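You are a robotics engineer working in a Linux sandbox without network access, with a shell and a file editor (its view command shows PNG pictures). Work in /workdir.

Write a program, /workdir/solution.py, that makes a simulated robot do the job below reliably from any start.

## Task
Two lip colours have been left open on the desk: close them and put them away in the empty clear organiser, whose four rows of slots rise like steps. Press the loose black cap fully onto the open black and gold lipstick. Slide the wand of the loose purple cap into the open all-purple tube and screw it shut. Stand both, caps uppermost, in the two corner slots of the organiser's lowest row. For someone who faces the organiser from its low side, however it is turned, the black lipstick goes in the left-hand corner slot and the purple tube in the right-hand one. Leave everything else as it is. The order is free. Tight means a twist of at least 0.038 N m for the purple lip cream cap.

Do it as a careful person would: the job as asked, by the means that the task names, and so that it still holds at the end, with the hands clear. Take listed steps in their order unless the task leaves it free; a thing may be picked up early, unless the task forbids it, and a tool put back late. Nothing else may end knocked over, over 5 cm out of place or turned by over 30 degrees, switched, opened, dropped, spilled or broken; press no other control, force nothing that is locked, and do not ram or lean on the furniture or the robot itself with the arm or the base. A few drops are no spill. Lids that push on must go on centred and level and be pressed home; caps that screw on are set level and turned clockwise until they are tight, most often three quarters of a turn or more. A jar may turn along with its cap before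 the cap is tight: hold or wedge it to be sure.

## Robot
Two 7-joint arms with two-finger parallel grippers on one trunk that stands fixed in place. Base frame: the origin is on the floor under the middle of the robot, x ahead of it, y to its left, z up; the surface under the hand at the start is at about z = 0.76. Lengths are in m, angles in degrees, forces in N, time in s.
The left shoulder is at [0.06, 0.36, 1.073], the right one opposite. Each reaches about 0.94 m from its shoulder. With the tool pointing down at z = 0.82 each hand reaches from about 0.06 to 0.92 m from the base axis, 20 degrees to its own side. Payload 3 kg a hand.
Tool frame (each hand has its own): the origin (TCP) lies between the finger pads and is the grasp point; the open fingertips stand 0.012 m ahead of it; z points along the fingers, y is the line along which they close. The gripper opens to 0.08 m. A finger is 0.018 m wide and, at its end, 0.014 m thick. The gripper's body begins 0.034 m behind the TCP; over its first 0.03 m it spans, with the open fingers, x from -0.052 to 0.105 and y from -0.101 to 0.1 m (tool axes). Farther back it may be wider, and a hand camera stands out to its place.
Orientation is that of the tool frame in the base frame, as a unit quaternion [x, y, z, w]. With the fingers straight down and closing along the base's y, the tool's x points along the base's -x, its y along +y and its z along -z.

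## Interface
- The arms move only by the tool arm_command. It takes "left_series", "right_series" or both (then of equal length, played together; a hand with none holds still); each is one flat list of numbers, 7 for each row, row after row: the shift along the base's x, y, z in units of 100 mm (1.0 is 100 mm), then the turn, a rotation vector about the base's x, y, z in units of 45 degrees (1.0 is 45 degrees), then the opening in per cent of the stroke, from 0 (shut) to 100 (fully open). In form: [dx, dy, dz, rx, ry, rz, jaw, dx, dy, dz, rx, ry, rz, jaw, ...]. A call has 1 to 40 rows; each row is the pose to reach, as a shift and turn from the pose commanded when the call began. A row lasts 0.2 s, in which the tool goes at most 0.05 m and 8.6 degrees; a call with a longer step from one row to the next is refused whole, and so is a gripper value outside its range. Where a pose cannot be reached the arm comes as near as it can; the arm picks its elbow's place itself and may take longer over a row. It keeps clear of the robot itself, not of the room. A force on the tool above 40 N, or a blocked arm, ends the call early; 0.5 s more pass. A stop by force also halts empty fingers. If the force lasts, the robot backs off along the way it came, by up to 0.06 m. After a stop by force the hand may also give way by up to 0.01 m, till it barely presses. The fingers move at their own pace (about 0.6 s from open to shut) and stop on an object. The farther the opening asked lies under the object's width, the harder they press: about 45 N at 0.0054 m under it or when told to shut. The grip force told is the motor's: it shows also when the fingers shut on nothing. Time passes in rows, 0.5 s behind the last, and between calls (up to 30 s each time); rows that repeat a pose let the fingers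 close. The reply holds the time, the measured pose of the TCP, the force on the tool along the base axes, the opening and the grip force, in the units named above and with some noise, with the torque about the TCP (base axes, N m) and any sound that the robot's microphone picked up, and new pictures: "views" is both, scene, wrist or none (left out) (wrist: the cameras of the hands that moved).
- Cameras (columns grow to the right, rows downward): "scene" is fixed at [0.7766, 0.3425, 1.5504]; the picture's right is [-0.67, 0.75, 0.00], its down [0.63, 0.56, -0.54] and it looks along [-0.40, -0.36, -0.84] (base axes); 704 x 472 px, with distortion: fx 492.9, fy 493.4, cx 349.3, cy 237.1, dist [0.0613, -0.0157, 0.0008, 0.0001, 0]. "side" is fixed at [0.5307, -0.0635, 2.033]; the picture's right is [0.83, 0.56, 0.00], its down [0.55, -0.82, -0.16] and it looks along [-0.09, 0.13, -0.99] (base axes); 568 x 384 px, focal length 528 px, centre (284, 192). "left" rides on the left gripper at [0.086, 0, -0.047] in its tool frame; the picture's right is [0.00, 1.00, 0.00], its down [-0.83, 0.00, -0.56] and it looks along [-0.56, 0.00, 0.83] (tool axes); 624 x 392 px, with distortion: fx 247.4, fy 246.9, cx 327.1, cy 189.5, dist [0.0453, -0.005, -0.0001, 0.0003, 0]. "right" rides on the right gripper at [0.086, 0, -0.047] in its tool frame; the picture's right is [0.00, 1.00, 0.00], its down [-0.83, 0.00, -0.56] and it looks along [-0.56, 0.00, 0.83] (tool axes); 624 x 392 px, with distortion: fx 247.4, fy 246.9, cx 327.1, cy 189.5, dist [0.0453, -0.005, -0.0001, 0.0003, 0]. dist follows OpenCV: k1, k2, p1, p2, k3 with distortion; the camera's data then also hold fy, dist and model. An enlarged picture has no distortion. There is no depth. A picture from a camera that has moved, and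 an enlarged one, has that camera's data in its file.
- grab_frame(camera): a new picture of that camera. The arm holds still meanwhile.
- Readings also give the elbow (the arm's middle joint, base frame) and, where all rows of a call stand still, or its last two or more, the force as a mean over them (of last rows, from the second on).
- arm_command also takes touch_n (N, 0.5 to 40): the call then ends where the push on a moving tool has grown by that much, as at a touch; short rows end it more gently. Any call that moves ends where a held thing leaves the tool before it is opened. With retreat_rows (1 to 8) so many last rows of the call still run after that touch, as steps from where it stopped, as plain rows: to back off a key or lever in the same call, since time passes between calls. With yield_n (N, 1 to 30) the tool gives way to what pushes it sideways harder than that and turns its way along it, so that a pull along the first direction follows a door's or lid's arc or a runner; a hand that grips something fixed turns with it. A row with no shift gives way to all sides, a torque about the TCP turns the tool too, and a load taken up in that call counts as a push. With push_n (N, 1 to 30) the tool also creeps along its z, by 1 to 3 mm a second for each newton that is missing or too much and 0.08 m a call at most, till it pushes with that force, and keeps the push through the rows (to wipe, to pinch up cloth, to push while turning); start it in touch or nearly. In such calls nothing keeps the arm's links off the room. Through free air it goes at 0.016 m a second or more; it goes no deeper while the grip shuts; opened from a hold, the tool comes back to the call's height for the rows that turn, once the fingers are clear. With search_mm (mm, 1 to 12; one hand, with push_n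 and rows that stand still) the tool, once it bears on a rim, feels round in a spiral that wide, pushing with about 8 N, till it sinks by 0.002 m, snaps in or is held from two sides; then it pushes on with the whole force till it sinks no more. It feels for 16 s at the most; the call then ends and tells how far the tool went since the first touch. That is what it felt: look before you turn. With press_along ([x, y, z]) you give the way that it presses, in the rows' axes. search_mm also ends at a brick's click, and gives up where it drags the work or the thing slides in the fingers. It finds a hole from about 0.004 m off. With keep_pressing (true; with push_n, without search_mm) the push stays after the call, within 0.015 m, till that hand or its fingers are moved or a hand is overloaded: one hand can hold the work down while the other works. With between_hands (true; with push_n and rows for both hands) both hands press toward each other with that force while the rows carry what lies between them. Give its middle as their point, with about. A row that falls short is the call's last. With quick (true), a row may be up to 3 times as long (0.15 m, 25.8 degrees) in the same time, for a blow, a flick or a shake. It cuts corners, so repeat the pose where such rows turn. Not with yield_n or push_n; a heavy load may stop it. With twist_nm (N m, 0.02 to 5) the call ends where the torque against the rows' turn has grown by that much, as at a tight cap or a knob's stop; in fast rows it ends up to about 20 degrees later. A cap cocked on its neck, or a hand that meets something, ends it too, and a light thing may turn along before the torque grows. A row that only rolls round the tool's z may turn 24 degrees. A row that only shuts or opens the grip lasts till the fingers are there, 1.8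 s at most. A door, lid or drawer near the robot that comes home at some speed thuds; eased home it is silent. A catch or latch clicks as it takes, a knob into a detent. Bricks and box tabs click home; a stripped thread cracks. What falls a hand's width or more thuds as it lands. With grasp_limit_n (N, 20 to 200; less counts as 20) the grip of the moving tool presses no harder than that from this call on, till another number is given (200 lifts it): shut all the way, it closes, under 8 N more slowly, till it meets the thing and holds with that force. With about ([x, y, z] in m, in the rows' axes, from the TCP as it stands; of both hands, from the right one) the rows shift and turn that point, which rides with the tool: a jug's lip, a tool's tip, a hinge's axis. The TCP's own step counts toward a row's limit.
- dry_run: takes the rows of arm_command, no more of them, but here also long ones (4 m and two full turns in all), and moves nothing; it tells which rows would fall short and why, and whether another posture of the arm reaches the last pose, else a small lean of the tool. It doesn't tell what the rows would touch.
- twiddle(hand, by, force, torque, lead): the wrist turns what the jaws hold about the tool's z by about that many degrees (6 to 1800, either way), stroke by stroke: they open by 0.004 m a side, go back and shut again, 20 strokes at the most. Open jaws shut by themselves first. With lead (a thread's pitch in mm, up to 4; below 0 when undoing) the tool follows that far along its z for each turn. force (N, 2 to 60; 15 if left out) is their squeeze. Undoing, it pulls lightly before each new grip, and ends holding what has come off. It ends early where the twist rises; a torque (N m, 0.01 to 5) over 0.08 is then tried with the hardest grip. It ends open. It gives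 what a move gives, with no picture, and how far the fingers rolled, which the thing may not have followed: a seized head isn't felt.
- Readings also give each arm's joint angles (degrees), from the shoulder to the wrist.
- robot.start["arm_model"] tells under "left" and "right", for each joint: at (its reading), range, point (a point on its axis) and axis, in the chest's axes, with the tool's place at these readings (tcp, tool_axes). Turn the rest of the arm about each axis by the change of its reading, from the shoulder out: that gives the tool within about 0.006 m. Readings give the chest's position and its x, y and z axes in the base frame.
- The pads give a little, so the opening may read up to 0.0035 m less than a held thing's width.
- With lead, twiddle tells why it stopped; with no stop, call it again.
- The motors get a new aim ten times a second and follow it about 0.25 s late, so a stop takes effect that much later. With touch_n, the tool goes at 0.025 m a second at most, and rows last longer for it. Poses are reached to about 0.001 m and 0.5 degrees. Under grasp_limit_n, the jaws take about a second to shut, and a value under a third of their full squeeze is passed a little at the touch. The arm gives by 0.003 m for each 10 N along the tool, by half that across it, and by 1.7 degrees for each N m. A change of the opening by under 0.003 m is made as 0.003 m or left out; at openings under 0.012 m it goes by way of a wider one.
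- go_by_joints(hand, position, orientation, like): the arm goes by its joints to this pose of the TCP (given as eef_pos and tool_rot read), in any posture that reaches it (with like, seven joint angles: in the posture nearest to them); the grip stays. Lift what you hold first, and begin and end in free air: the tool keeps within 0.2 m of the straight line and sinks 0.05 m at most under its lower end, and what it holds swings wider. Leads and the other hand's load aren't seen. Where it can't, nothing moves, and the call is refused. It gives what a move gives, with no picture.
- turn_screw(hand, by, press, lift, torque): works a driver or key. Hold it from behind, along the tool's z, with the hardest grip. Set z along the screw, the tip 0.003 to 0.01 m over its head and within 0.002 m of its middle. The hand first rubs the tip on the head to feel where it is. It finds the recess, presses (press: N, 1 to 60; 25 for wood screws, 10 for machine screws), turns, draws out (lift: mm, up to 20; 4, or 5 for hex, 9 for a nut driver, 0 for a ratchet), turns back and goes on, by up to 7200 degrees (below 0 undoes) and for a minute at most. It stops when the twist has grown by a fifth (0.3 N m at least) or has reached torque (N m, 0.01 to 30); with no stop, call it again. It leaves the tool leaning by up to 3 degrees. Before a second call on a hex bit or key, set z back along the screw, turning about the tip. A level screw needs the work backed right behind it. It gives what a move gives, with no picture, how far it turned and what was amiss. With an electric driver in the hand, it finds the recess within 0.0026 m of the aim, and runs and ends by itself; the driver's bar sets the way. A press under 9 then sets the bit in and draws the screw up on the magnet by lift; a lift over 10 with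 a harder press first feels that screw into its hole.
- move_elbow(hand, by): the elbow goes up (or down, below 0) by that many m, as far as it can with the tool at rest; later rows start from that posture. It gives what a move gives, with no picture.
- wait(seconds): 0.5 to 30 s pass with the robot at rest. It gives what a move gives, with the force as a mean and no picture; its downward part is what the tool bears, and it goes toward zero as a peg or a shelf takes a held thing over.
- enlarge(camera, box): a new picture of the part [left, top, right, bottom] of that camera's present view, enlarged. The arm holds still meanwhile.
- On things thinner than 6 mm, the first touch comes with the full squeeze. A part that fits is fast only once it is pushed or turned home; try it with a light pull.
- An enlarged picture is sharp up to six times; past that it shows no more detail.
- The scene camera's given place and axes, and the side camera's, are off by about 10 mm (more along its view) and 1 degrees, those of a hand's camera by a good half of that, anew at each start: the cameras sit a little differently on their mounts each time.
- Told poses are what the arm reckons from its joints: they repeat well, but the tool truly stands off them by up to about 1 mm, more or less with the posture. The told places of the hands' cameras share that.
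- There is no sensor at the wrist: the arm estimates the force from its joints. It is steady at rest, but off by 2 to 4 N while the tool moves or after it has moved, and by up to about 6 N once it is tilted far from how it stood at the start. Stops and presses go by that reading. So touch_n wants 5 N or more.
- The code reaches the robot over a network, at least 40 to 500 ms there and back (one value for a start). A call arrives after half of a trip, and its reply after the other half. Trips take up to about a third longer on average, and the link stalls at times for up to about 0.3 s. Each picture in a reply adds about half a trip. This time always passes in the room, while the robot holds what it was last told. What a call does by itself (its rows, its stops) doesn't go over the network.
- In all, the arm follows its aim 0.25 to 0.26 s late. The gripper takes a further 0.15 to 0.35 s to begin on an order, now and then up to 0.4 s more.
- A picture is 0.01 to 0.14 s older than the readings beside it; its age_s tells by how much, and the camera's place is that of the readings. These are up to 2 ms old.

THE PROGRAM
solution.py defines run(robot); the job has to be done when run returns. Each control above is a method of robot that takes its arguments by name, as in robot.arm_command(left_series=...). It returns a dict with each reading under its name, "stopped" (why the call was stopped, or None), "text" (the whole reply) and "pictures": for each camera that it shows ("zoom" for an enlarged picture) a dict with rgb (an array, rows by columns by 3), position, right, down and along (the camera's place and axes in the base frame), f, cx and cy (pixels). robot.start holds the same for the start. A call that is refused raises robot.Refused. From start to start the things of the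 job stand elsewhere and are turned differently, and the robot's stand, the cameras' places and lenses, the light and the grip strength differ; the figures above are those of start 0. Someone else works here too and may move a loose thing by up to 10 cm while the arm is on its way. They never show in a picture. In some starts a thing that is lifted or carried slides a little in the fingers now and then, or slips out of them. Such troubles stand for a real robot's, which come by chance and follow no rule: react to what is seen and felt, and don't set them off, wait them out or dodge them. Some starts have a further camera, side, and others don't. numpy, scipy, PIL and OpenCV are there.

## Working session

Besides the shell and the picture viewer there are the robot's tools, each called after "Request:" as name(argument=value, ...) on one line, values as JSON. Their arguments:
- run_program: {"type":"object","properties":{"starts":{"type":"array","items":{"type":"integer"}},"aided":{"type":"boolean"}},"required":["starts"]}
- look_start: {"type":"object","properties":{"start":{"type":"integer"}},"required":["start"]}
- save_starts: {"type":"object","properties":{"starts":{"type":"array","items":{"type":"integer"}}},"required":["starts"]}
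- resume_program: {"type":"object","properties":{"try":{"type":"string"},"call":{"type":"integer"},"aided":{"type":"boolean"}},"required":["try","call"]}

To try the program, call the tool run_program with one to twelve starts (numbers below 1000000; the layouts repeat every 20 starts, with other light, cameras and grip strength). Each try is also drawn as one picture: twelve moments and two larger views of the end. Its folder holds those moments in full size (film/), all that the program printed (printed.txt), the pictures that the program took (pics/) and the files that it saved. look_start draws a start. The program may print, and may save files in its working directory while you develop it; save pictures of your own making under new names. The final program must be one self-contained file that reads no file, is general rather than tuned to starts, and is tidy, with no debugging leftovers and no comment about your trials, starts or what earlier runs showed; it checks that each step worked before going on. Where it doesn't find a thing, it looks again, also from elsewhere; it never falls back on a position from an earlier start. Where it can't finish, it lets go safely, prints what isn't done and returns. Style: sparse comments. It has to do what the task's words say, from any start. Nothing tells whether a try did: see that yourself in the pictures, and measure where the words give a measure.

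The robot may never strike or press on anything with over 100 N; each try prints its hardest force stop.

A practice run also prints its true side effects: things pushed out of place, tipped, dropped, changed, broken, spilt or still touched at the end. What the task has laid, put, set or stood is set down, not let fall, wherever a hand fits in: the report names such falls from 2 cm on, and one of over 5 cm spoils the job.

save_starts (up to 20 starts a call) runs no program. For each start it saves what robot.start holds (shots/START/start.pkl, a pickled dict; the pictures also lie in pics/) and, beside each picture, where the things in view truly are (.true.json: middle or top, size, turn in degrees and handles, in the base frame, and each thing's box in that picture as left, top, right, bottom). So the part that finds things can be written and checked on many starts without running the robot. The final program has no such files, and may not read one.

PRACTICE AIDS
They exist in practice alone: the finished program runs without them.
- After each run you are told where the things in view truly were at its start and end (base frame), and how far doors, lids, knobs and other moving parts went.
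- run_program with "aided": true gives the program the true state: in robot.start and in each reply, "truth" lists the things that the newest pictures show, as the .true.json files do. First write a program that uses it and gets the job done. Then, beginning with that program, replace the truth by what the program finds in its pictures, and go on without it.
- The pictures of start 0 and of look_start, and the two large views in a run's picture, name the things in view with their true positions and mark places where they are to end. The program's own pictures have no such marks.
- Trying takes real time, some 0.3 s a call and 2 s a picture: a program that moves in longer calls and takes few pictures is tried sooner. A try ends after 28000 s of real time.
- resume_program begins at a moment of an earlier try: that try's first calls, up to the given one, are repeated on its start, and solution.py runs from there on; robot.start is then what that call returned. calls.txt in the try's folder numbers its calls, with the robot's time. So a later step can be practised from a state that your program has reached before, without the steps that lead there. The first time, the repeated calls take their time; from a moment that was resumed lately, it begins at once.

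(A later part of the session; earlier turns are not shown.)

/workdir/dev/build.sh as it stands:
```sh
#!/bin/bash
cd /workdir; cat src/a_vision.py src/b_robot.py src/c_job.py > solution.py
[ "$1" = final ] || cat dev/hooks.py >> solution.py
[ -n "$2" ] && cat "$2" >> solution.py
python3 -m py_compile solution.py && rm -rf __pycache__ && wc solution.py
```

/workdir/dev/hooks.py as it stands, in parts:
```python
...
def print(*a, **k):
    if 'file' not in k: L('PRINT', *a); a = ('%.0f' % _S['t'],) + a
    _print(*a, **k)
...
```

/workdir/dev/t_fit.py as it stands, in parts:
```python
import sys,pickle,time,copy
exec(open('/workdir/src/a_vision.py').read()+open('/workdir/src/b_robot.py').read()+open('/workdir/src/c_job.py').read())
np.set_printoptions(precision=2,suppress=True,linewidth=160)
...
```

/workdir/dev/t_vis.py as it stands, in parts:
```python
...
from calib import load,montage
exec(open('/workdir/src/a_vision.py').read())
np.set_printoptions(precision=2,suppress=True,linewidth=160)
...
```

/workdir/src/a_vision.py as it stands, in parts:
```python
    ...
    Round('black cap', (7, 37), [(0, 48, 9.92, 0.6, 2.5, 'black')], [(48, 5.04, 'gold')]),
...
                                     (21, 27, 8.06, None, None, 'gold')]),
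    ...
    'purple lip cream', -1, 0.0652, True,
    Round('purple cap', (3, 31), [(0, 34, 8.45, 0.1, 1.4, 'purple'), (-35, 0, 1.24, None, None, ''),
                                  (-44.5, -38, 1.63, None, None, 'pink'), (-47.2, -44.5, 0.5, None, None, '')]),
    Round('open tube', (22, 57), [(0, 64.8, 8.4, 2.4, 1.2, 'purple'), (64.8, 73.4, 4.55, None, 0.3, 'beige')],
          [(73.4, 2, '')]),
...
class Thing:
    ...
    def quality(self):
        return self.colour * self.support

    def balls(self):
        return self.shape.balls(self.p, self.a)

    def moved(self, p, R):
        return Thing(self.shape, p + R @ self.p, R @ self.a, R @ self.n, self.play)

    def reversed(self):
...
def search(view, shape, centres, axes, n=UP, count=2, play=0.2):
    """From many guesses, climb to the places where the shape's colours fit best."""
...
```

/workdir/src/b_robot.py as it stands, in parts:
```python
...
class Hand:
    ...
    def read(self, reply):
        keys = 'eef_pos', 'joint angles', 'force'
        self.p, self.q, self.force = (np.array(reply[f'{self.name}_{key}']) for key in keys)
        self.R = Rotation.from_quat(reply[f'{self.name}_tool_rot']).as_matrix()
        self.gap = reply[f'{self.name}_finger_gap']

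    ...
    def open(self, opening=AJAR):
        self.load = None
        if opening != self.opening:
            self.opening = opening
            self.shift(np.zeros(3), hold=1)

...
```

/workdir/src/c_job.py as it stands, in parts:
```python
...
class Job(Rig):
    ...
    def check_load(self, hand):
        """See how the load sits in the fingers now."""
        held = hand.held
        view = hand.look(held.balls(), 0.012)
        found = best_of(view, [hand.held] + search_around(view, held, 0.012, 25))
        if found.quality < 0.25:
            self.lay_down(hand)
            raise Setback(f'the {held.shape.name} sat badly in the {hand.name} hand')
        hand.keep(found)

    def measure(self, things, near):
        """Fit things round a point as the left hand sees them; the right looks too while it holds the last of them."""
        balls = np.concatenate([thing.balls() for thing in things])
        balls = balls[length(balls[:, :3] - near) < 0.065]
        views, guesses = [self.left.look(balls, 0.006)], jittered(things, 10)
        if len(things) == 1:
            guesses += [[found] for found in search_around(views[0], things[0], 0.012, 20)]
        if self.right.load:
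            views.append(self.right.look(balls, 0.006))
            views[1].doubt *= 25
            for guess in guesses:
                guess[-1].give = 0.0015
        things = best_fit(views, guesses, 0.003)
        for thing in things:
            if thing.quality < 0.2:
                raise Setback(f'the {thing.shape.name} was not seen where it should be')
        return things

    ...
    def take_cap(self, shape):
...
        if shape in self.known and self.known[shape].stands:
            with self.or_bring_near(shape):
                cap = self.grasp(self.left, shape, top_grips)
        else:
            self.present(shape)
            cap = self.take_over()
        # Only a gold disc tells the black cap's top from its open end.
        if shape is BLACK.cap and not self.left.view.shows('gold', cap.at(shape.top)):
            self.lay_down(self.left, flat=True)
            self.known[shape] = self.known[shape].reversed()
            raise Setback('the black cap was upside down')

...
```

View /workdir/pics/a.png

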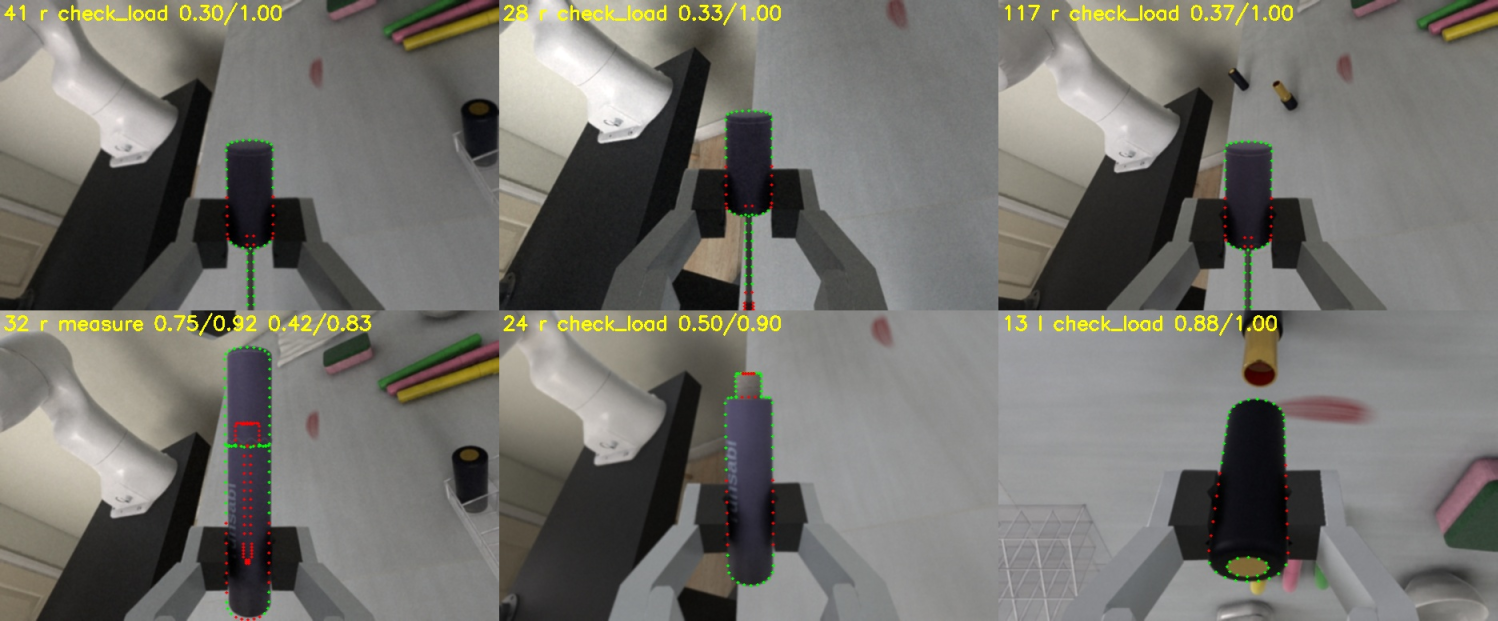

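```bash
cd /workdir && python3 - <<'E'
def sub(path,a,b):
    s=open(path).read(); assert s.count(a)==1,(path,a,s.count(a)); open(path,'w').write(s.replace(a,b))
A,B,C='src/a_vision.py','src/b_robot.py','src/c_job.py'
sub(A,"""        return self.colour * self.support

""",'''        return self.colour * self.support

    @property
    def credible(self):
        """In a hand's shadow the colours fade, so good edges alone will also do."""
        return self.quality > 0.22 or self.support > 0.8

''')
sub(C,"        if found.quality < 0.25:\n","        if not found.credible:\n")
sub(C,"            if thing.quality < 0.2:\n","            if not thing.credible:\n")
import re,glob,numpy as np
G=[];T=[];P=[];C=[]
for log in sorted(glob.glob('runs/03[0234]_*/dev.log')):
    lines=open(log).read().split('\n'); tw=False; n=0
    for l in lines:
        if '. twiddle' in l: tw=True; n+=1
        m=re.search(r'best purple cap p\[(.*?)\].*open tube p\[(.*?)\] a\[(.*?)\]',l)
        if m and tw:
            G.append((np.array(m[1].split(),float)-np.array(m[2].split(),float))@np.array(m[3].split(','),float)); tw=False; T.append(n); n=0
        if re.search(r'look \d+ \w (\w+)',l): who=l.split()[-1]
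        m=re.search(r'best ([a-z ]+) p\[.*?q(-?[\d.]+)/([\d.]+)',l)
        if m and who=='scan': C.append((m[1],float(m[2])*float(m[3]),log[5:-8]))
print('gap',np.round(np.sort(G),1)); print('twiddles',T)
for name in ('black cap','open lipstick','purple cap','open tube'):
    v=np.sort([c[1] for c in C if c[0]==name]); print(name,'below',np.round(v[v<0.4][-5:],2),'above',np.round(v[v>=0.4][:8],2))
E
grep -h "\. twiddle" runs/034_start2746/dev.log | cut -c100-330
```

```text
gap [63.9 64.6 64.6 64.6 64.7 65.  65.1 65.2 65.2 65.2 65.3 65.3 65.3 65.3
 65.3 65.3 65.3 65.3 65.4 65.4 65.4 65.4 65.5 65.5 65.5 65.6 65.7 65.7
 65.9 66. ]
twiddles [3, 3, 3, 3, 3, 3, 3, 3, 3, 3, 3, 3, 3, 3, 3, 3, 3, 3, 3, 3, 3, 3, 3, 3, 3, 3, 3, 3, 3, 3]
black cap below [0.21 0.21 0.22 0.24 0.25] above [0.57 0.62 0.62 0.64 0.66 0.67 0.69 0.69]
open lipstick below [0.24 0.24 0.26 0.26 0.26] above [0.51 0.52 0.52 0.54 0.55 0.55 0.56 0.56]
purple cap below [0.39 0.39 0.4  0.4  0.4 ] above [0.4  0.4  0.4  0.4  0.41 0.42 0.42 0.42]
open tube below [0.29 0.3  0.31 0.33 0.33] above [0.45 0.45 0.45 0.46 0.46 0.48 0.48 0.48]
7 -172.9 screw<join fingers rolled: 360.0 strokes: 3
7 1.8 screw<join fingers rolled: 2.0 strokes: 2 stopped: the twist at the wrist rose to the torque asked for
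7 -7.5 screw<join fingers rolled: 2.0 strokes: 2 stopped: the twist at the wrist rose to the torque asked for
```

```bash
cd /workdir && python3 - <<'E'
import re,glob,numpy as np,cv2
C=[]
for log in sorted(glob.glob('runs/03[0234]_*/dev.log')):
    for l in open(log):
        m=re.search(r'look (\d+) \w (\w+)',l)
        if m: who=m[2]; n=int(m[1])
        m=re.search(r'best (purple cap|open tube) p\[.*?q(-?[\d.]+)/([\d.]+)',l)
        if m and who=='scan' and '032_start1837' not in log and 0.3<float(m[2])*float(m[3])<0.5: C.append((m[1],round(float(m[2])*float(m[3]),2),log[:-8],n))
print([(c[0][:1],c[1],c[2][5:],c[3]) for c in C])
ims=[cv2.imread(f'{c[2]}/v/{c[3]:03d}.jpg')[:392,:624] for c in C[:16]]
while len(ims)%4: ims.append(ims[0]*0)
cv2.imwrite('pics/a.png',cv2.resize(np.vstack([np.hstack(ims[i:i+4]) for i in range(0,len(ims),4)]),None,fx=.55,fy=.55,interpolation=cv2.INTER_AREA))
E
```

```text
[('p', 0.36, '033_start12', 32), ('p', 0.43, '033_start12', 33), ('p', 0.37, '033_start12', 34), ('o', 0.45, '034_start2443', 5), ('o', 0.49, '034_start2443', 6)]
```

View /workdir/pics/a.png

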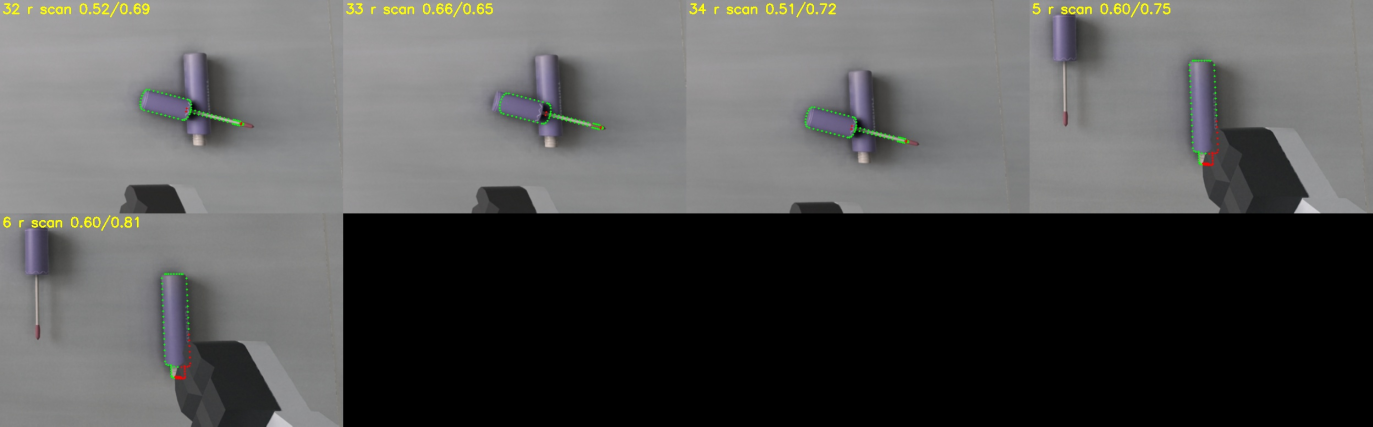

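```bash
cd /workdir && dev/build.sh final && awk 'length>120' solution.py | wc -l && python3 - <<'E'
import ast,re
s=open('/workdir/solution.py').read(); t=ast.parse(s)
names=[n.name for n in ast.walk(t) if isinstance(n,(ast.FunctionDef,ast.ClassDef))]+[x.id for n in t.body if isinstance(n,ast.Assign) for y in n.targets for x in ast.walk(y) if isinstance(x,ast.Name)]
print('unused:',[n for n in set(names) if len(re.findall(r'\b'+n+r'\b',s))<2])
print(re.findall(r'.*(?:truth|open\(\'|pickle|imwrite).*',s))
E
diff <(cat src_v3/*.py) solution.py | grep '^[<>]' | head -150; md5sum solution.py
```

```text
 1430  8202 67867 solution.py
0
unused: ['run']
[]
< from contextlib import suppress
> from contextlib import contextmanager, suppress
<     Round('open lipstick', (5, 42), [(0, 21, 9.92, 1.0, 0.4, 'black'), (27, 52.4, 7.34, None, 0.3, 'gold'),
>     Round('open lipstick', (5, 19), [(0, 21, 9.92, 1.0, 0.4, 'black'), (27, 52.4, 7.34, None, 0.3, 'gold'),
>     @property
>     def credible(self):
>         """In a hand's shadow the colours fade, so good edges alone will also do."""
>         return self.quality > 0.22 or self.support > 0.8
> 
> def find_again(view, thing):
>     """The best fit near where a thing was; one that fits badly as lying flat may lie across something."""
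>     found = best_of(view, [copy(thing)] + search_around(view, thing, 0.012, 15))
>     if found.quality < 0.6 and not found.stands:
>         loose = Thing(thing.shape, thing.p, thing.a, np.zeros(3), 8)
>         loose = best_of(view, [loose] + search_around(view, loose, 0.012, 20))
>         if loose.quality > found.quality + 0.1:
>             return loose
>     return found
> 
> 
<     """One gripper with its camera; load is what it holds, in the tool frame."""
>     """One gripper with its camera; load is what it holds, in the tool frame, and view is what it last saw."""
<         self.load, self.opening = None, WIDE
>         self.load, self.opening, self.view = None, WIDE, None
<     def creep(self, p, R=None):
>     def creep(self, p, R):
>         if length(self.p - p) > 0.005:
>             raise OutOfReach(f'the {self.name} arm fell short')
<         return View(picture, self.white, self.p + self.R @ self.mount, self.R @ self.mount_axes, screens)
>         self.view = View(picture, self.white, self.p + self.R @ self.mount, self.R @ self.mount_axes, screens)
>         return self.view
< YAWS = sorted(range(-165, 181, 15), key=abs)
> YAWS = sorted(range(-90, 91, 15), key=abs)
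<     """Grips on a lying thing: from its middle out to its ends, either way round, upright, slanted or rolled."""
>     """Leaning grips on a standing thing; all along a lying one, either way round, upright, slanted or rolled."""
>     if thing.stands:
>         return [(thing.at(thing.shape.top_grip), tool_down(yaw, 40)) for yaw in YAWS]
> def alike(one, other):
>     """Whether two poses put the fingers in about the same place."""
>     return length(one[0] - other[0]) < 0.003 and np.abs(np.diag(one[1].T @ other[1])).min() > 0.9
> 
> 
<             found, least = best_of(view, [copy(thing)] + search_around(view, thing, 0.012, 15)), 0.35
>             found, least = find_again(view, thing), 0.35
<         if found.quality < 0.25:
>         if not found.credible:
<         if hand is self.left and found.shape is BLACK.cap and not view.shows('gold', found.at(found.shape.top)):
<             self.lay_down(hand, flat=True)
<             self.known[found.shape] = self.known[found.shape].reversed()
<             raise Setback('the black cap was upside down')
<             if thing.quality < 0.2:
>             if not thing.credible:
<         untried = [(p, R) for p, R in grips(self.known[shape])
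<                    if sum(length(p - point) < 0.003 for point in self.blocked) < 2]
>         untried = [pose for pose in grips(self.known[shape]) if sum(alike(pose, old) for old in self.blocked) < 2]
<         self.blocked.append(p)
>         self.blocked.append((p, R))
>         return thing
<         """Move a lying thing to the middle of the desk with whichever hand gets at it."""
>         """Move a thing to the middle of the desk with whichever hand gets at it."""
<         if length(thing.centre - self.known[ORGANISER].p) < 0.16:
>         if not thing.stands and length(thing.centre - self.known[ORGANISER].p) < 0.16:
>     @contextmanager
>     def or_bring_near(self, shape):
>         try:
>             yield
>         except OutOfReach:
>             self.bring_near(shape)
> 
<             try:
>             with self.or_bring_near(shape):
<             except OutOfReach:
<                 self.bring_near(shape)
>         return thing
> 
>     def take_cap(self, shape):
>         """The left hand takes a cap by its top: from the desk if it stands, else from the right hand."""
>         if shape in self.known and self.known[shape].stands:
>             with self.or_bring_near(shape):
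>                 cap = self.grasp(self.left, shape, top_grips)
>         else:
>             self.present(shape)
>             cap = self.take_over()
>         # Only a gold disc tells the black cap's top from its open end.
>         if shape is BLACK.cap and not self.left.view.shows('gold', cap.at(shape.top)):
>             self.lay_down(self.left, flat=True)
>             self.known[shape] = self.known[shape].reversed()
>             raise Setback('the black cap was upside down')
<             p, R = self.choose(left, carrying(left.load, self.known[shape].at(product.seat)), shape)
<             self.make_way(left, p, R)
<             left.travel(p + UP * (clear - product.seat), R)
>             with self.or_bring_near(shape):
>                 p, R = self.choose(left, carrying(left.load, self.known[shape].at(product.seat)), shape)
>                 self.make_way(left, p, R)
>                 left.travel(p + UP * (clear - product.seat), R)
<             self.grasp(left, product.whole, top_grips)
>             with self.or_bring_near(product.whole):
>                 self.grasp(left, product.whole, top_grips)
<             if product.cap in self.known and self.known[product.cap].stands:
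<                 self.grasp(left, product.cap, top_grips)
<             elif not left.holds(product.cap):
<                 self.present(product.cap)
<                 self.take_over()
>             if not left.holds(product.cap):
>                 self.take_cap(product.cap)
960bb79cd1c888ffa14ef8e8622b1449  solution.py
```

Request:
run_program(starts=[3047,3148,3249,3350,3451,3552,3653,3754,3855,3956], aided=false)

```text
start 3047: the program ran to its end; ended at 318 s after 249 calls; force stops 0; side effects: none; picture: runs/035_start3047/film.png
truly, at the start (base frame, m): black lipstick middle [0.495, 0.061, 0.773], turned 17.0 degrees; front row first slot top [0.703, 0.092, 0.763], turned -90.0 degrees; purple lip cream middle [0.537, -0.07, 0.768], turned -90.0 degrees; front row sixth slot top [0.702, -0.033, 0.763], turned -90.0 degrees; black lipstick cap middle [0.55, 0.23, 0.784], turned -90.0 degrees; highlighter middle [0.756, 0.25, 0.767], turned 82.0 degrees; highlighter middle [0.75, 0.276, 0.767], turned 87.0 degrees; highlighter middle [0.745, 0.302, 0.767], turned 92.0 degrees; pink highlighter cap middle [0.796, 0.273, 0.767], turned 87.0 degrees; yellow highlighter cap middle [0.801, 0.243, 0.767], turned 82.0 degrees; green highlighter cap middle [0.79, 0.303, 0.767], turned 92.0 degrees; sponge middle [0.67, 0.42, 0.773]; black lipstick sleeve middle [0.495, 0.061, 0.8], turned to -0.0 degrees (shut 0.0, open 360.0); black lipstick bullet middle [0.495, 0.061, 0.799], slid to -0.0 (shut 0.0, open 0.011); purple lip cream cap middle [0.507, -0.17, 0.768], turned -90.0 degrees; clear lipstick organiser middle [0.74, 0.03, 0.791], turned -90.0 degrees
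truly, at the end (base frame, m): black lipstick middle [0.703, 0.092, 0.776], turned 17.0 degrees; front row first slot top [0.703, 0.092, 0.763], turned -90.0 degrees; purple lip cream middle [0.7, -0.032, 0.8], turned 41.0 degrees; front row sixth slot top [0.702, -0.033, 0.763], turned -90.0 degrees; sponge middle [0.67, 0.42, 0.773]; highlighter middle [0.745, 0.302, 0.767], turned 92.0 degrees; flower-cap lip gloss cap middle [0.75, -0.377, 0.767], turned 15.0 degrees; highlighter middle [0.75, 0.276, 0.767], turned 87.0 degrees; pale pink lemon-print lip gloss cap middle [0.741, -0.436, 0.769], turned 76.0 degrees; pink-cap lip gloss cap middle [0.784, -0.29, 0.767], turned 86.0 degrees; highlighter middle [0.756, 0.25, 0.767], turned 82.0 degrees; flower-cap lip gloss middle [0.756, -0.399, 0.767], turned 15.0 degrees; coral and pink lip tint middle [0.77, -0.385, 0.768], turned -161.0 degrees; frosted-cap lip tint cap middle [0.803, -0.308, 0.769], turned 86.0 degrees; pale pink lemon-print lip gloss middle [0.761, -0.441, 0.769], turned 76.0 degrees; short pink black-cap lip gloss cap middle [0.797, -0.273, 0.768], turned 83.0 degrees
truly, parts that move: black lipstick sleeve turns from 0 (shut) to 360 (open) degrees: -0 at the start, -0 to -0 on the way, -0 at the end; black lipstick bullet slides from 0 (shut) to 11 (open) mm: -0 at the start, -0 to -0 on the way, -0 at the end; white earphone case lid turns from 0 (shut) to 115 (open) degrees: -0 at the start, -0 to -0 on the way, -0 at the end
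Both are closed and stand in their slots.

start 3148: the program ran to its end; ended at 367 s after 262 calls; force stops 0; side effects: none; picture: runs/035_start3148/film.png
truly, at the start (base frame, m): black lipstick middle [0.657, 0.317, 0.773], turned 4.0 degrees; front row first slot top [0.703, 0.092, 0.763], turned -90.0 degrees; purple lip cream middle [0.537, -0.07, 0.768], turned -90.0 degrees; front row sixth slot top [0.702, -0.033, 0.763], turned -90.0 degrees; black lipstick cap middle [0.55, 0.23, 0.784], turned -90.0 degrees; black lipstick sleeve middle [0.657, 0.317, 0.8], turned to -0.0 degrees (shut 0.0, open 360.0); black lipstick bullet middle [0.657, 0.317, 0.799], slid to -0.0 (shut 0.0, open 0.011); purple lip cream cap middle [0.507, -0.17, 0.768], turned -90.0 degrees; highlighter middle [0.745, 0.302, 0.767], turned 92.0 degrees; highlighter middle [0.75, 0.276, 0.767], turned 87.0 degrees; highlighter middle [0.756, 0.25, 0.767], turned 82.0 degrees; sponge middle [0.67, 0.42, 0.773]; green highlighter cap middle [0.79, 0.303, 0.767], turned 92.0 degrees; pink highlighter cap middle [0.796, 0.273, 0.767], turned 87.0 degrees; pink-cap lip gloss cap middle [0.784, -0.29, 0.767], turned 86.0 degrees; yellow highlighter cap middle [0.801, 0.243, 0.767], turned 82.0 degrees
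truly, at the end (base frame, m): black lipstick middle [0.702, 0.092, 0.776], turned 4.0 degrees; front row first slot top [0.703, 0.092, 0.763], turned -90.0 degrees; purple lip cream middle [0.702, -0.032, 0.8], turned 43.0 degrees; front row sixth slot top [0.703, -0.033, 0.763], turned -90.0 degrees; sponge middle [0.67, 0.42, 0.773]; highlighter middle [0.745, 0.302, 0.767], turned 92.0 degrees; flower-cap lip gloss cap middle [0.75, -0.377, 0.767], turned 15.0 degrees; highlighter middle [0.75, 0.276, 0.767], turned 87.0 degrees; pale pink lemon-print lip gloss cap middle [0.741, -0.436, 0.769], turned 76.0 degrees; pink-cap lip gloss cap middle [0.784, -0.29, 0.767], turned 86.0 degrees; highlighter middle [0.756, 0.25, 0.767], turned 82.0 degrees; flower-cap lip gloss middle [0.756, -0.399, 0.767], turned 15.0 degrees; coral and pink lip tint middle [0.77, -0.385, 0.768], turned -161.0 degrees; frosted-cap lip tint cap middle [0.803, -0.308, 0.769], turned 86.0 degrees; pale pink lemon-print lip gloss middle [0.761, -0.441, 0.769], turned 76.0 degrees; short pink black-cap lip gloss cap middle [0.797, -0.273, 0.768], turned 83.0 degrees
truly, parts that move: black lipstick sleeve turns from 0 (shut) to 360 (open) degrees: -0 at the start, -0 to -0 on the way, -0 at the end; black lipstick bullet slides from 0 (shut) to 11 (open) mm: -0 at the start, -0 to -0 on the way, -0 at the end; white earphone case lid turns from 0 (shut) to 115 (open) degrees: -0 at the start, -0 to -0 on the way, -0 at the end
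Both are closed and stand in their slots.

start 3249: the program ran to its end; ended at 372 s after 259 calls; force stops 0; side effects: none; picture: runs/035_start3249/film.png
truly, at the start (base frame, m): black lipstick middle [0.579, 0.31, 0.773], turned 2.0 degrees; front row first slot top [0.653, 0.093, 0.763], turned -90.0 degrees; purple lip cream middle [0.487, -0.07, 0.768], turned -90.0 degrees; front row sixth slot top [0.653, -0.032, 0.763], turned -90.0 degrees; black lipstick cap middle [0.5, 0.23, 0.784], turned -90.0 degrees; black lipstick sleeve middle [0.579, 0.31, 0.8], turned to -0.0 degrees (shut 0.0, open 360.0); black lipstick bullet middle [0.579, 0.31, 0.799], slid to -0.0 (shut 0.0, open 0.011); highlighter middle [0.694, 0.302, 0.767], turned 92.0 degrees; highlighter middle [0.7, 0.276, 0.767], turned 87.0 degrees; highlighter middle [0.706, 0.25, 0.767], turned 82.0 degrees; sponge middle [0.62, 0.42, 0.773]; green highlighter cap middle [0.74, 0.303, 0.767], turned 92.0 degrees; pink highlighter cap middle [0.746, 0.273, 0.767], turned 87.0 degrees; yellow highlighter cap middle [0.751, 0.243, 0.767], turned 82.0 degrees; purple lip cream cap middle [0.457, -0.17, 0.768], turned -90.0 degrees; clear lipstick organiser middle [0.69, 0.03, 0.791], turned -90.0 degrees
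truly, at the end (base frame, m): black lipstick middle [0.653, 0.093, 0.776], turned 3.0 degrees; front row first slot top [0.653, 0.092, 0.763], turned -90.0 degrees; purple lip cream middle [0.653, -0.033, 0.8], turned 56.0 degrees; front row sixth slot top [0.653, -0.033, 0.763], turned -90.0 degrees; sponge middle [0.62, 0.42, 0.773]; highlighter middle [0.694, 0.302, 0.767], turned 92.0 degrees; flower-cap lip gloss cap middle [0.7, -0.377, 0.767], turned 16.0 degrees; highlighter middle [0.7, 0.276, 0.767], turned 87.0 degrees; pale pink lemon-print lip gloss cap middle [0.691, -0.436, 0.769], turned 76.0 degrees; pink-cap lip gloss cap middle [0.734, -0.29, 0.767], turned 86.0 degrees; highlighter middle [0.706, 0.25, 0.767], turned 82.0 degrees; flower-cap lip gloss middle [0.706, -0.398, 0.767], turned 16.0 degrees; coral and pink lip tint middle [0.72, -0.385, 0.768], turned -161.0 degrees; frosted-cap lip tint cap middle [0.753, -0.308, 0.769], turned 86.0 degrees; pale pink lemon-print lip gloss middle [0.711, -0.441, 0.769], turned 76.0 degrees; short pink black-cap lip gloss cap middle [0.748, -0.272, 0.768], turned 83.0 degrees
truly, parts that move: black lipstick sleeve turns from 0 (shut) to 360 (open) degrees: -0 at the start, -0 to -0 on the way, -0 at the end; black lipstick bullet slides from 0 (shut) to 11 (open) mm: -0 at the start, -0 to -0 on the way, -0 at the end; white earphone case lid turns from 0 (shut) to 115 (open) degrees: -0 at the start, -0 to -0 on the way, -0 at the end
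Both are closed and stand in their slots.

start 3350: the program ran to its end; ended at 341 s after 246 calls; force stops 0; side effects: none; picture: runs/035_start3350/film.png
truly, at the start (base frame, m): black lipstick middle [0.559, 0.142, 0.773], turned 27.0 degrees; front row first slot top [0.603, 0.093, 0.763], turned -90.0 degrees; purple lip cream middle [0.437, -0.07, 0.768], turned -90.0 degrees; front row sixth slot top [0.603, -0.032, 0.763], turned -90.0 degrees; black lipstick cap middle [0.45, 0.23, 0.784], turned -90.0 degrees; pink-cap lip gloss cap middle [0.684, -0.29, 0.767], turned 86.0 degrees; short pink black-cap lip gloss cap middle [0.698, -0.272, 0.768], turned 83.0 degrees; long red black-cap lip gloss cap middle [0.715, -0.258, 0.768], turned 83.0 degrees; crusted white lip tint cap middle [0.711, -0.234, 0.766], turned 82.0 degrees; frosted-cap lip tint cap middle [0.703, -0.308, 0.769], turned 86.0 degrees; crusted cream lip oil cap middle [0.709, -0.215, 0.768], turned 81.0 degrees; black lipstick sleeve middle [0.559, 0.142, 0.8], turned to -0.0 degrees (shut 0.0, open 360.0); black lipstick bullet middle [0.559, 0.142, 0.799], slid to -0.0 (shut 0.0, open 0.011); pink-cap lip gloss middle [0.712, -0.292, 0.767], turned 86.0 degrees; short pink black-cap lip gloss middle [0.722, -0.275, 0.768], turned 83.0 degrees; sponge middle [0.57, 0.42, 0.773]
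truly, at the end (base frame, m): black lipstick middle [0.602, 0.093, 0.776], turned 27.0 degrees; front row first slot top [0.603, 0.092, 0.763], turned -90.0 degrees; purple lip cream middle [0.601, -0.033, 0.8], turned 55.0 degrees; front row sixth slot top [0.603, -0.033, 0.763], turned -90.0 degrees; sponge middle [0.57, 0.42, 0.773]; highlighter middle [0.644, 0.302, 0.767], turned 92.0 degrees; flower-cap lip gloss cap middle [0.65, -0.377, 0.767], turned 16.0 degrees; highlighter middle [0.65, 0.276, 0.767], turned 87.0 degrees; pink-cap lip gloss cap middle [0.684, -0.29, 0.767], turned 86.0 degrees; pale pink lemon-print lip gloss cap middle [0.641, -0.436, 0.769], turned 76.0 degrees; highlighter middle [0.656, 0.25, 0.767], turned 82.0 degrees; flower-cap lip gloss middle [0.656, -0.398, 0.767], turned 16.0 degrees; frosted-cap lip tint cap middle [0.703, -0.308, 0.769], turned 86.0 degrees; coral and pink lip tint middle [0.67, -0.385, 0.768], turned -161.0 degrees; short pink black-cap lip gloss cap middle [0.698, -0.272, 0.768], turned 83.0 degrees; pale pink lemon-print lip gloss middle [0.661, -0.441, 0.769], turned 76.0 degrees
truly, parts that move: black lipstick sleeve turns from 0 (shut) to 360 (open) degrees: -0 at the start, -0 to -0 on the way, -0 at the end; black lipstick bullet slides from 0 (shut) to 11 (open) mm: -0 at the start, -0 to -0 on the way, -0 at the end; white earphone case lid turns from 0 (shut) to 115 (open) degrees: -0 at the start, -0 to -0 on the way, -0 at the end
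Both are closed and stand in their slots.

start 3451: the program ran to its end; ended at 416 s after 265 calls; force stops 0; side effects: none; picture: runs/035_start3451/film.png
truly, at the start (base frame, m): black lipstick middle [0.439, 0.253, 0.773], turned 173.0 degrees; front row first slot top [0.653, 0.092, 0.763], turned -90.0 degrees; purple lip cream middle [0.487, -0.07, 0.768], turned -90.0 degrees; front row sixth slot top [0.652, -0.033, 0.763], turned -90.0 degrees; black lipstick cap middle [0.5, 0.23, 0.784], turned -90.0 degrees; black lipstick sleeve middle [0.439, 0.253, 0.8], turned to -0.0 degrees (shut 0.0, open 360.0); highlighter middle [0.695, 0.302, 0.767], turned 92.0 degrees; highlighter middle [0.7, 0.276, 0.767], turned 87.0 degrees; highlighter middle [0.706, 0.25, 0.767], turned 82.0 degrees; pink-cap lip gloss cap middle [0.734, -0.29, 0.767], turned 86.0 degrees; sponge middle [0.62, 0.42, 0.773]; short pink black-cap lip gloss cap middle [0.747, -0.273, 0.768], turned 83.0 degrees; frosted-cap lip tint cap middle [0.753, -0.308, 0.769], turned 86.0 degrees; long red black-cap lip gloss cap middle [0.765, -0.258, 0.768], turned 83.0 degrees; crusted white lip tint cap middle [0.761, -0.234, 0.766], turned 82.0 degrees; crusted cream lip oil cap middle [0.759, -0.215, 0.768], turned 81.0 degrees
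truly, at the end (base frame, m): black lipstick middle [0.653, 0.092, 0.776], turned 173.0 degrees; front row first slot top [0.653, 0.092, 0.763], turned -90.0 degrees; purple lip cream middle [0.652, -0.033, 0.8], turned -117.0 degrees; front row sixth slot top [0.653, -0.033, 0.763], turned -90.0 degrees; sponge middle [0.62, 0.42, 0.773]; highlighter middle [0.695, 0.302, 0.767], turned 92.0 degrees; flower-cap lip gloss cap middle [0.7, -0.377, 0.767], turned 15.0 degrees; highlighter middle [0.7, 0.276, 0.767], turned 87.0 degrees; pale pink lemon-print lip gloss cap middle [0.691, -0.436, 0.769], turned 76.0 degrees; pink-cap lip gloss cap middle [0.734, -0.29, 0.767], turned 86.0 degrees; highlighter middle [0.706, 0.25, 0.767], turned 82.0 degrees; flower-cap lip gloss middle [0.706, -0.399, 0.767], turned 15.0 degrees; coral and pink lip tint middle [0.72, -0.385, 0.768], turned -161.0 degrees; frosted-cap lip tint cap middle [0.753, -0.308, 0.769], turned 86.0 degrees; pale pink lemon-print lip gloss middle [0.711, -0.441, 0.769], turned 76.0 degrees; short pink black-cap lip gloss cap middle [0.747, -0.273, 0.768], turned 83.0 degrees
truly, parts that move: black lipstick sleeve turns from 0 (shut) to 360 (open) degrees: -0 at the start, -0 to -0 on the way, -0 at the end; black lipstick bullet slides from 0 (shut) to 11 (open) mm: -0 at the start, -0 to -0 on the way, -0 at the end; white earphone case lid turns from 0 (shut) to 115 (open) degrees: -0 at the start, -0 to -0 on the way, -0 at the end
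purple lip cream: the open tube is not where it was
Both are closed and stand in their slots.

start 3552: the program ran to its end; ended at 409 s after 260 calls; force stops 0; side effects: none; picture: runs/035_start3552/film.png
truly, at the start (base frame, m): black lipstick middle [0.416, 0.193, 0.773], turned 34.0 degrees; front row first slot top [0.653, 0.142, 0.763], turned -90.0 degrees; purple lip cream middle [0.487, -0.02, 0.768], turned -90.0 degrees; front row sixth slot top [0.653, 0.017, 0.763], turned -90.0 degrees; black lipstick cap middle [0.5, 0.28, 0.784], turned -90.0 degrees; black lipstick sleeve middle [0.416, 0.193, 0.8], turned to -0.0 degrees (shut 0.0, open 360.0); black lipstick bullet middle [0.416, 0.193, 0.799], slid to -0.0 (shut 0.0, open 0.011); purple lip cream cap middle [0.457, -0.12, 0.768], turned -90.0 degrees; highlighter middle [0.706, 0.3, 0.767], turned 82.0 degrees; highlighter middle [0.7, 0.326, 0.767], turned 87.0 degrees; highlighter middle [0.695, 0.352, 0.767], turned 92.0 degrees; sponge middle [0.62, 0.47, 0.773]; clear lipstick organiser middle [0.69, 0.08, 0.791], turned -90.0 degrees; yellow highlighter cap middle [0.751, 0.293, 0.767], turned 82.0 degrees; pink highlighter cap middle [0.746, 0.323, 0.767], turned 87.0 degrees; green highlighter cap middle [0.74, 0.353, 0.767], turned 92.0 degrees
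truly, at the end (base frame, m): black lipstick middle [0.652, 0.142, 0.776], turned 34.0 degrees; front row first slot top [0.653, 0.142, 0.763], turned -90.0 degrees; purple lip cream middle [0.652, 0.017, 0.8], turned 44.0 degrees; front row sixth slot top [0.653, 0.017, 0.763], turned -90.0 degrees; sponge middle [0.62, 0.47, 0.773]; highlighter middle [0.695, 0.352, 0.767], turned 92.0 degrees; pale pink lemon-print lip gloss cap middle [0.691, -0.386, 0.769], turned 76.0 degrees; highlighter middle [0.7, 0.326, 0.767], turned 87.0 degrees; flower-cap lip gloss cap middle [0.7, -0.327, 0.767], turned 15.0 degrees; highlighter middle [0.706, 0.3, 0.767], turned 82.0 degrees; flower-cap lip gloss middle [0.706, -0.349, 0.767], turned 15.0 degrees; black lipstick cap middle [0.652, 0.142, 0.808], turned -90.0 degrees; coral and pink lip tint middle [0.72, -0.335, 0.768], turned -161.0 degrees; black lipstick sleeve middle [0.652, 0.142, 0.803], turned to -0.0 degrees (shut 0.0, open 360.0); black lipstick bullet middle [0.652, 0.142, 0.802], slid to -0.0 (shut 0.0, open 0.011); pale pink lemon-print lip gloss middle [0.711, -0.391, 0.769], turned 76.0 degrees
truly, parts that move: black lipstick sleeve turns from 0 (shut) to 360 (open) degrees: -0 at the start, -0 to -0 on the way, -0 at the end; black lipstick bullet slides from 0 (shut) to 11 (open) mm: -0 at the start, -0 to -0 on the way, -0 at the end; white earphone case lid turns from 0 (shut) to 115 (open) degrees: -0 at the start, -0 to -0 on the way, -0 at the end
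Both are closed and stand in their slots.

start 3653: the program ran to its end; ended at 357 s after 258 calls; force stops 0; side effects: none; picture: runs/035_start3653/film.png
truly, at the start (base frame, m): black lipstick middle [0.412, 0.046, 0.773], turned -135.0 degrees; front row first slot top [0.603, 0.092, 0.763], turned -90.0 degrees; purple lip cream middle [0.437, -0.07, 0.768], turned -90.0 degrees; front row sixth slot top [0.602, -0.033, 0.763], turned -90.0 degrees; highlighter middle [0.645, 0.302, 0.767], turned 92.0 degrees; highlighter middle [0.65, 0.276, 0.767], turned 87.0 degrees; highlighter middle [0.656, 0.25, 0.767], turned 82.0 degrees; green highlighter cap middle [0.69, 0.303, 0.767], turned 92.0 degrees; pink highlighter cap middle [0.696, 0.273, 0.767], turned 87.0 degrees; yellow highlighter cap middle [0.701, 0.243, 0.767], turned 82.0 degrees; sponge middle [0.57, 0.42, 0.773]; black lipstick cap middle [0.45, 0.23, 0.784], turned -90.0 degrees; small white dish middle [0.73, 0.42, 0.775], turned -90.0 degrees; purple lip cream cap middle [0.407, -0.17, 0.768], turned -90.0 degrees; white earphone case lid middle [0.8, 0.225, 0.781], turned to -0.0 degrees (shut 0.0, open 115.0); white earphone case middle [0.8, 0.225, 0.767], turned -65.0 degrees
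truly, at the end (base frame, m): black lipstick middle [0.602, 0.093, 0.776], turned -135.0 degrees; front row first slot top [0.603, 0.092, 0.763], turned -90.0 degrees; purple lip cream middle [0.602, -0.033, 0.8], turned 53.0 degrees; front row sixth slot top [0.603, -0.033, 0.763], turned -90.0 degrees; sponge middle [0.57, 0.42, 0.773]; highlighter middle [0.645, 0.302, 0.767], turned 92.0 degrees; flower-cap lip gloss cap middle [0.65, -0.377, 0.767], turned 15.0 degrees; highlighter middle [0.65, 0.276, 0.767], turned 87.0 degrees; pink-cap lip gloss cap middle [0.684, -0.29, 0.767], turned 86.0 degrees; pale pink lemon-print lip gloss cap middle [0.641, -0.436, 0.769], turned 76.0 degrees; highlighter middle [0.656, 0.25, 0.767], turned 82.0 degrees; flower-cap lip gloss middle [0.656, -0.399, 0.767], turned 15.0 degrees; frosted-cap lip tint cap middle [0.703, -0.308, 0.769], turned 86.0 degrees; coral and pink lip tint middle [0.67, -0.385, 0.768], turned -161.0 degrees; short pink black-cap lip gloss cap middle [0.697, -0.273, 0.768], turned 83.0 degrees; pale pink lemon-print lip gloss middle [0.661, -0.441, 0.769], turned 76.0 degrees
truly, parts that move: white earphone case lid turns from 0 (shut) to 115 (open) degrees: -0 at the start, -0 to -0 on the way, -0 at the end; black lipstick sleeve turns from 0 (shut) to 360 (open) degrees: -0 at the start, -0 to -0 on the way, -0 at the end; black lipstick bullet slides from 0 (shut) to 11 (open) mm: -0 at the start, -0 to -0 on the way, -0 at the end
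Both are closed and stand in their slots.

start 3754: the program ran to its end; ended at 347 s after 284 calls; force stops 0; side effects: none; picture: runs/035_start3754/film.png
truly, at the start (base frame, m): black lipstick middle [0.566, 0.081, 0.773], turned -161.0 degrees; front row first slot top [0.703, 0.092, 0.763], turned -90.0 degrees; purple lip cream middle [0.537, -0.07, 0.768], turned -90.0 degrees; front row sixth slot top [0.702, -0.033, 0.763], turned -90.0 degrees; black lipstick cap middle [0.55, 0.23, 0.784], turned -90.0 degrees; purple lip cream cap middle [0.507, -0.17, 0.768], turned -90.0 degrees; black lipstick sleeve middle [0.566, 0.081, 0.8], turned to -0.0 degrees (shut 0.0, open 360.0); black lipstick bullet middle [0.566, 0.081, 0.799], slid to -0.0 (shut 0.0, open 0.011); pink-cap lip gloss cap middle [0.784, -0.29, 0.767], turned 86.0 degrees; crusted cream lip oil cap middle [0.809, -0.215, 0.768], turned 81.0 degrees; crusted white lip tint cap middle [0.811, -0.234, 0.766], turned 82.0 degrees; short pink black-cap lip gloss cap middle [0.797, -0.273, 0.768], turned 83.0 degrees; long red black-cap lip gloss cap middle [0.815, -0.258, 0.768], turned 83.0 degrees; frosted-cap lip tint cap middle [0.803, -0.308, 0.769], turned 86.0 degrees; sponge middle [0.67, 0.42, 0.773]; flower-cap lip gloss cap middle [0.75, -0.377, 0.767], turned 15.0 degrees
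truly, at the end (base frame, m): black lipstick middle [0.703, 0.092, 0.776], turned -161.0 degrees; front row first slot top [0.703, 0.092, 0.763], turned -90.0 degrees; purple lip cream middle [0.703, -0.032, 0.8], turned -76.0 degrees; front row sixth slot top [0.703, -0.033, 0.763], turned -90.0 degrees; sponge middle [0.67, 0.42, 0.773]; highlighter middle [0.745, 0.302, 0.767], turned 92.0 degrees; flower-cap lip gloss cap middle [0.75, -0.377, 0.767], turned 15.0 degrees; highlighter middle [0.75, 0.276, 0.767], turned 87.0 degrees; pale pink lemon-print lip gloss cap middle [0.741, -0.436, 0.769], turned 76.0 degrees; pink-cap lip gloss cap middle [0.784, -0.29, 0.767], turned 86.0 degrees; highlighter middle [0.756, 0.25, 0.767], turned 82.0 degrees; flower-cap lip gloss middle [0.756, -0.399, 0.767], turned 15.0 degrees; coral and pink lip tint middle [0.77, -0.385, 0.768], turned -161.0 degrees; frosted-cap lip tint cap middle [0.803, -0.308, 0.769], turned 86.0 degrees; pale pink lemon-print lip gloss middle [0.761, -0.441, 0.769], turned 76.0 degrees; short pink black-cap lip gloss cap middle [0.797, -0.273, 0.768], turned 83.0 degrees
truly, parts that move: black lipstick sleeve turns from 0 (shut) to 360 (open) degrees: -0 at the start, -0 to -0 on the way, -0 at the end; black lipstick bullet slides from 0 (shut) to 11 (open) mm: -0 at the start, -0 to -0 on the way, -0 at the end; white earphone case lid turns from 0 (shut) to 115 (open) degrees: -0 at the start, -0 to -0 on the way, -0 at the end
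purple lip cream: the open tube is not where it was
Both are closed and stand in their slots.

start 3855: the program ran to its end; ended at 381 s after 258 calls; force stops 0; side effects: none; picture: runs/035_start3855/film.png
truly, at the start (base frame, m): black lipstick middle [0.566, 0.187, 0.773], turned -34.0 degrees; front row first slot top [0.653, 0.142, 0.763], turned -90.0 degrees; purple lip cream middle [0.487, -0.02, 0.768], turned -90.0 degrees; front row sixth slot top [0.653, 0.017, 0.763], turned -90.0 degrees; black lipstick cap middle [0.5, 0.28, 0.784], turned -90.0 degrees; purple lip cream cap middle [0.457, -0.12, 0.768], turned -90.0 degrees; black lipstick sleeve middle [0.566, 0.187, 0.8], turned to -0.0 degrees (shut 0.0, open 360.0); black lipstick bullet middle [0.566, 0.187, 0.799], slid to -0.0 (shut 0.0, open 0.011); highlighter middle [0.695, 0.352, 0.767], turned 92.0 degrees; pink-cap lip gloss cap middle [0.734, -0.24, 0.767], turned 86.0 degrees; highlighter middle [0.7, 0.326, 0.767], turned 87.0 degrees; highlighter middle [0.706, 0.3, 0.767], turned 82.0 degrees; sponge middle [0.62, 0.47, 0.773]; short pink black-cap lip gloss cap middle [0.748, -0.223, 0.768], turned 83.0 degrees; frosted-cap lip tint cap middle [0.753, -0.258, 0.769], turned 86.0 degrees; flower-cap lip gloss cap middle [0.7, -0.327, 0.767], turned 15.0 degrees
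truly, at the end (base frame, m): black lipstick middle [0.653, 0.142, 0.776], turned -34.0 degrees; front row first slot top [0.653, 0.142, 0.763], turned -90.0 degrees; purple lip cream middle [0.652, 0.017, 0.8], turned 52.0 degrees; front row sixth slot top [0.653, 0.017, 0.763], turned -90.0 degrees; sponge middle [0.62, 0.47, 0.773]; highlighter middle [0.695, 0.352, 0.767], turned 92.0 degrees; pale pink lemon-print lip gloss cap middle [0.691, -0.386, 0.769], turned 76.0 degrees; highlighter middle [0.7, 0.326, 0.767], turned 87.0 degrees; flower-cap lip gloss cap middle [0.7, -0.327, 0.767], turned 15.0 degrees; highlighter middle [0.706, 0.3, 0.767], turned 82.0 degrees; flower-cap lip gloss middle [0.706, -0.349, 0.767], turned 15.0 degrees; black lipstick cap middle [0.653, 0.142, 0.808], turned -90.0 degrees; coral and pink lip tint middle [0.72, -0.335, 0.768], turned -161.0 degrees; black lipstick sleeve middle [0.653, 0.142, 0.803], turned to 1.0 degrees (shut 0.0, open 360.0); black lipstick bullet middle [0.653, 0.142, 0.802], slid to 0.0 (shut 0.0, open 0.011); pale pink lemon-print lip gloss middle [0.711, -0.391, 0.769], turned 76.0 degrees
truly, parts that move: black lipstick sleeve turns from 0 (shut) to 360 (open) degrees: -0 at the start, -0 to 1.1 on the way, 1 at the end; black lipstick bullet slides from 0 (shut) to 11 (open) mm: -0 at the start, -0 to -0 on the way, 0 at the end; white earphone case lid turns from 0 (shut) to 115 (open) degrees: -0 at the start, -0 to -0 on the way, -0 at the end
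Both are closed and stand in their slots.

start 3956: the program ran to its end; ended at 367 s after 267 calls; force stops 0; side effects: none; picture: runs/035_start3956/film.png
truly, at the start (base frame, m): black lipstick middle [0.453, 0.246, 0.773], turned -169.0 degrees; front row first slot top [0.653, 0.092, 0.763], turned -90.0 degrees; purple lip cream middle [0.487, -0.07, 0.768], turned -90.0 degrees; front row sixth slot top [0.652, -0.033, 0.763], turned -90.0 degrees; black lipstick sleeve middle [0.453, 0.246, 0.8], turned to -0.0 degrees (shut 0.0, open 360.0); black lipstick bullet middle [0.453, 0.246, 0.799], slid to -0.0 (shut 0.0, open 0.011); black lipstick cap middle [0.5, 0.23, 0.784], turned -90.0 degrees; highlighter middle [0.706, 0.25, 0.767], turned 82.0 degrees; highlighter middle [0.7, 0.276, 0.767], turned 87.0 degrees; highlighter middle [0.695, 0.302, 0.767], turned 92.0 degrees; purple lip cream cap middle [0.457, -0.17, 0.768], turned -90.0 degrees; pink-cap lip gloss cap middle [0.734, -0.29, 0.767], turned 86.0 degrees; flower-cap lip gloss cap middle [0.7, -0.377, 0.767], turned 15.0 degrees; sponge middle [0.62, 0.42, 0.773]; frosted-cap lip tint cap middle [0.753, -0.308, 0.769], turned 86.0 degrees; short pink black-cap lip gloss cap middle [0.747, -0.273, 0.768], turned 83.0 degrees
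truly, at the end (base frame, m): black lipstick middle [0.652, 0.093, 0.776], turned -167.0 degrees; front row first slot top [0.653, 0.092, 0.763], turned -90.0 degrees; purple lip cream middle [0.652, -0.033, 0.8], turned 45.0 degrees; front row sixth slot top [0.653, -0.033, 0.763], turned -90.0 degrees; sponge middle [0.62, 0.42, 0.773]; highlighter middle [0.695, 0.302, 0.767], turned 92.0 degrees; flower-cap lip gloss cap middle [0.7, -0.377, 0.767], turned 15.0 degrees; highlighter middle [0.7, 0.276, 0.767], turned 87.0 degrees; pale pink lemon-print lip gloss cap middle [0.691, -0.436, 0.769], turned 76.0 degrees; pink-cap lip gloss cap middle [0.734, -0.29, 0.767], turned 86.0 degrees; highlighter middle [0.706, 0.25, 0.767], turned 82.0 degrees; flower-cap lip gloss middle [0.706, -0.399, 0.767], turned 15.0 degrees; coral and pink lip tint middle [0.72, -0.385, 0.768], turned -161.0 degrees; frosted-cap lip tint cap middle [0.753, -0.308, 0.769], turned 86.0 degrees; pale pink lemon-print lip gloss middle [0.711, -0.441, 0.769], turned 76.0 degrees; short pink black-cap lip gloss cap middle [0.747, -0.273, 0.768], turned 83.0 degrees
truly, parts that move: black lipstick sleeve turns from 0 (shut) to 360 (open) degrees: -0 at the start, -0 to -0 on the way, -0 at the end; black lipstick bullet slides from 0 (shut) to 11 (open) mm: -0 at the start, -0 to -0 on the way, -0 at the end; white earphone case lid turns from 0 (shut) to 115 (open) degrees: -0 at the start, -0 to -0 on the way, -0 at the end
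black lipstick: the open lipstick is not where it was
Both are closed and stand in their slots.
```

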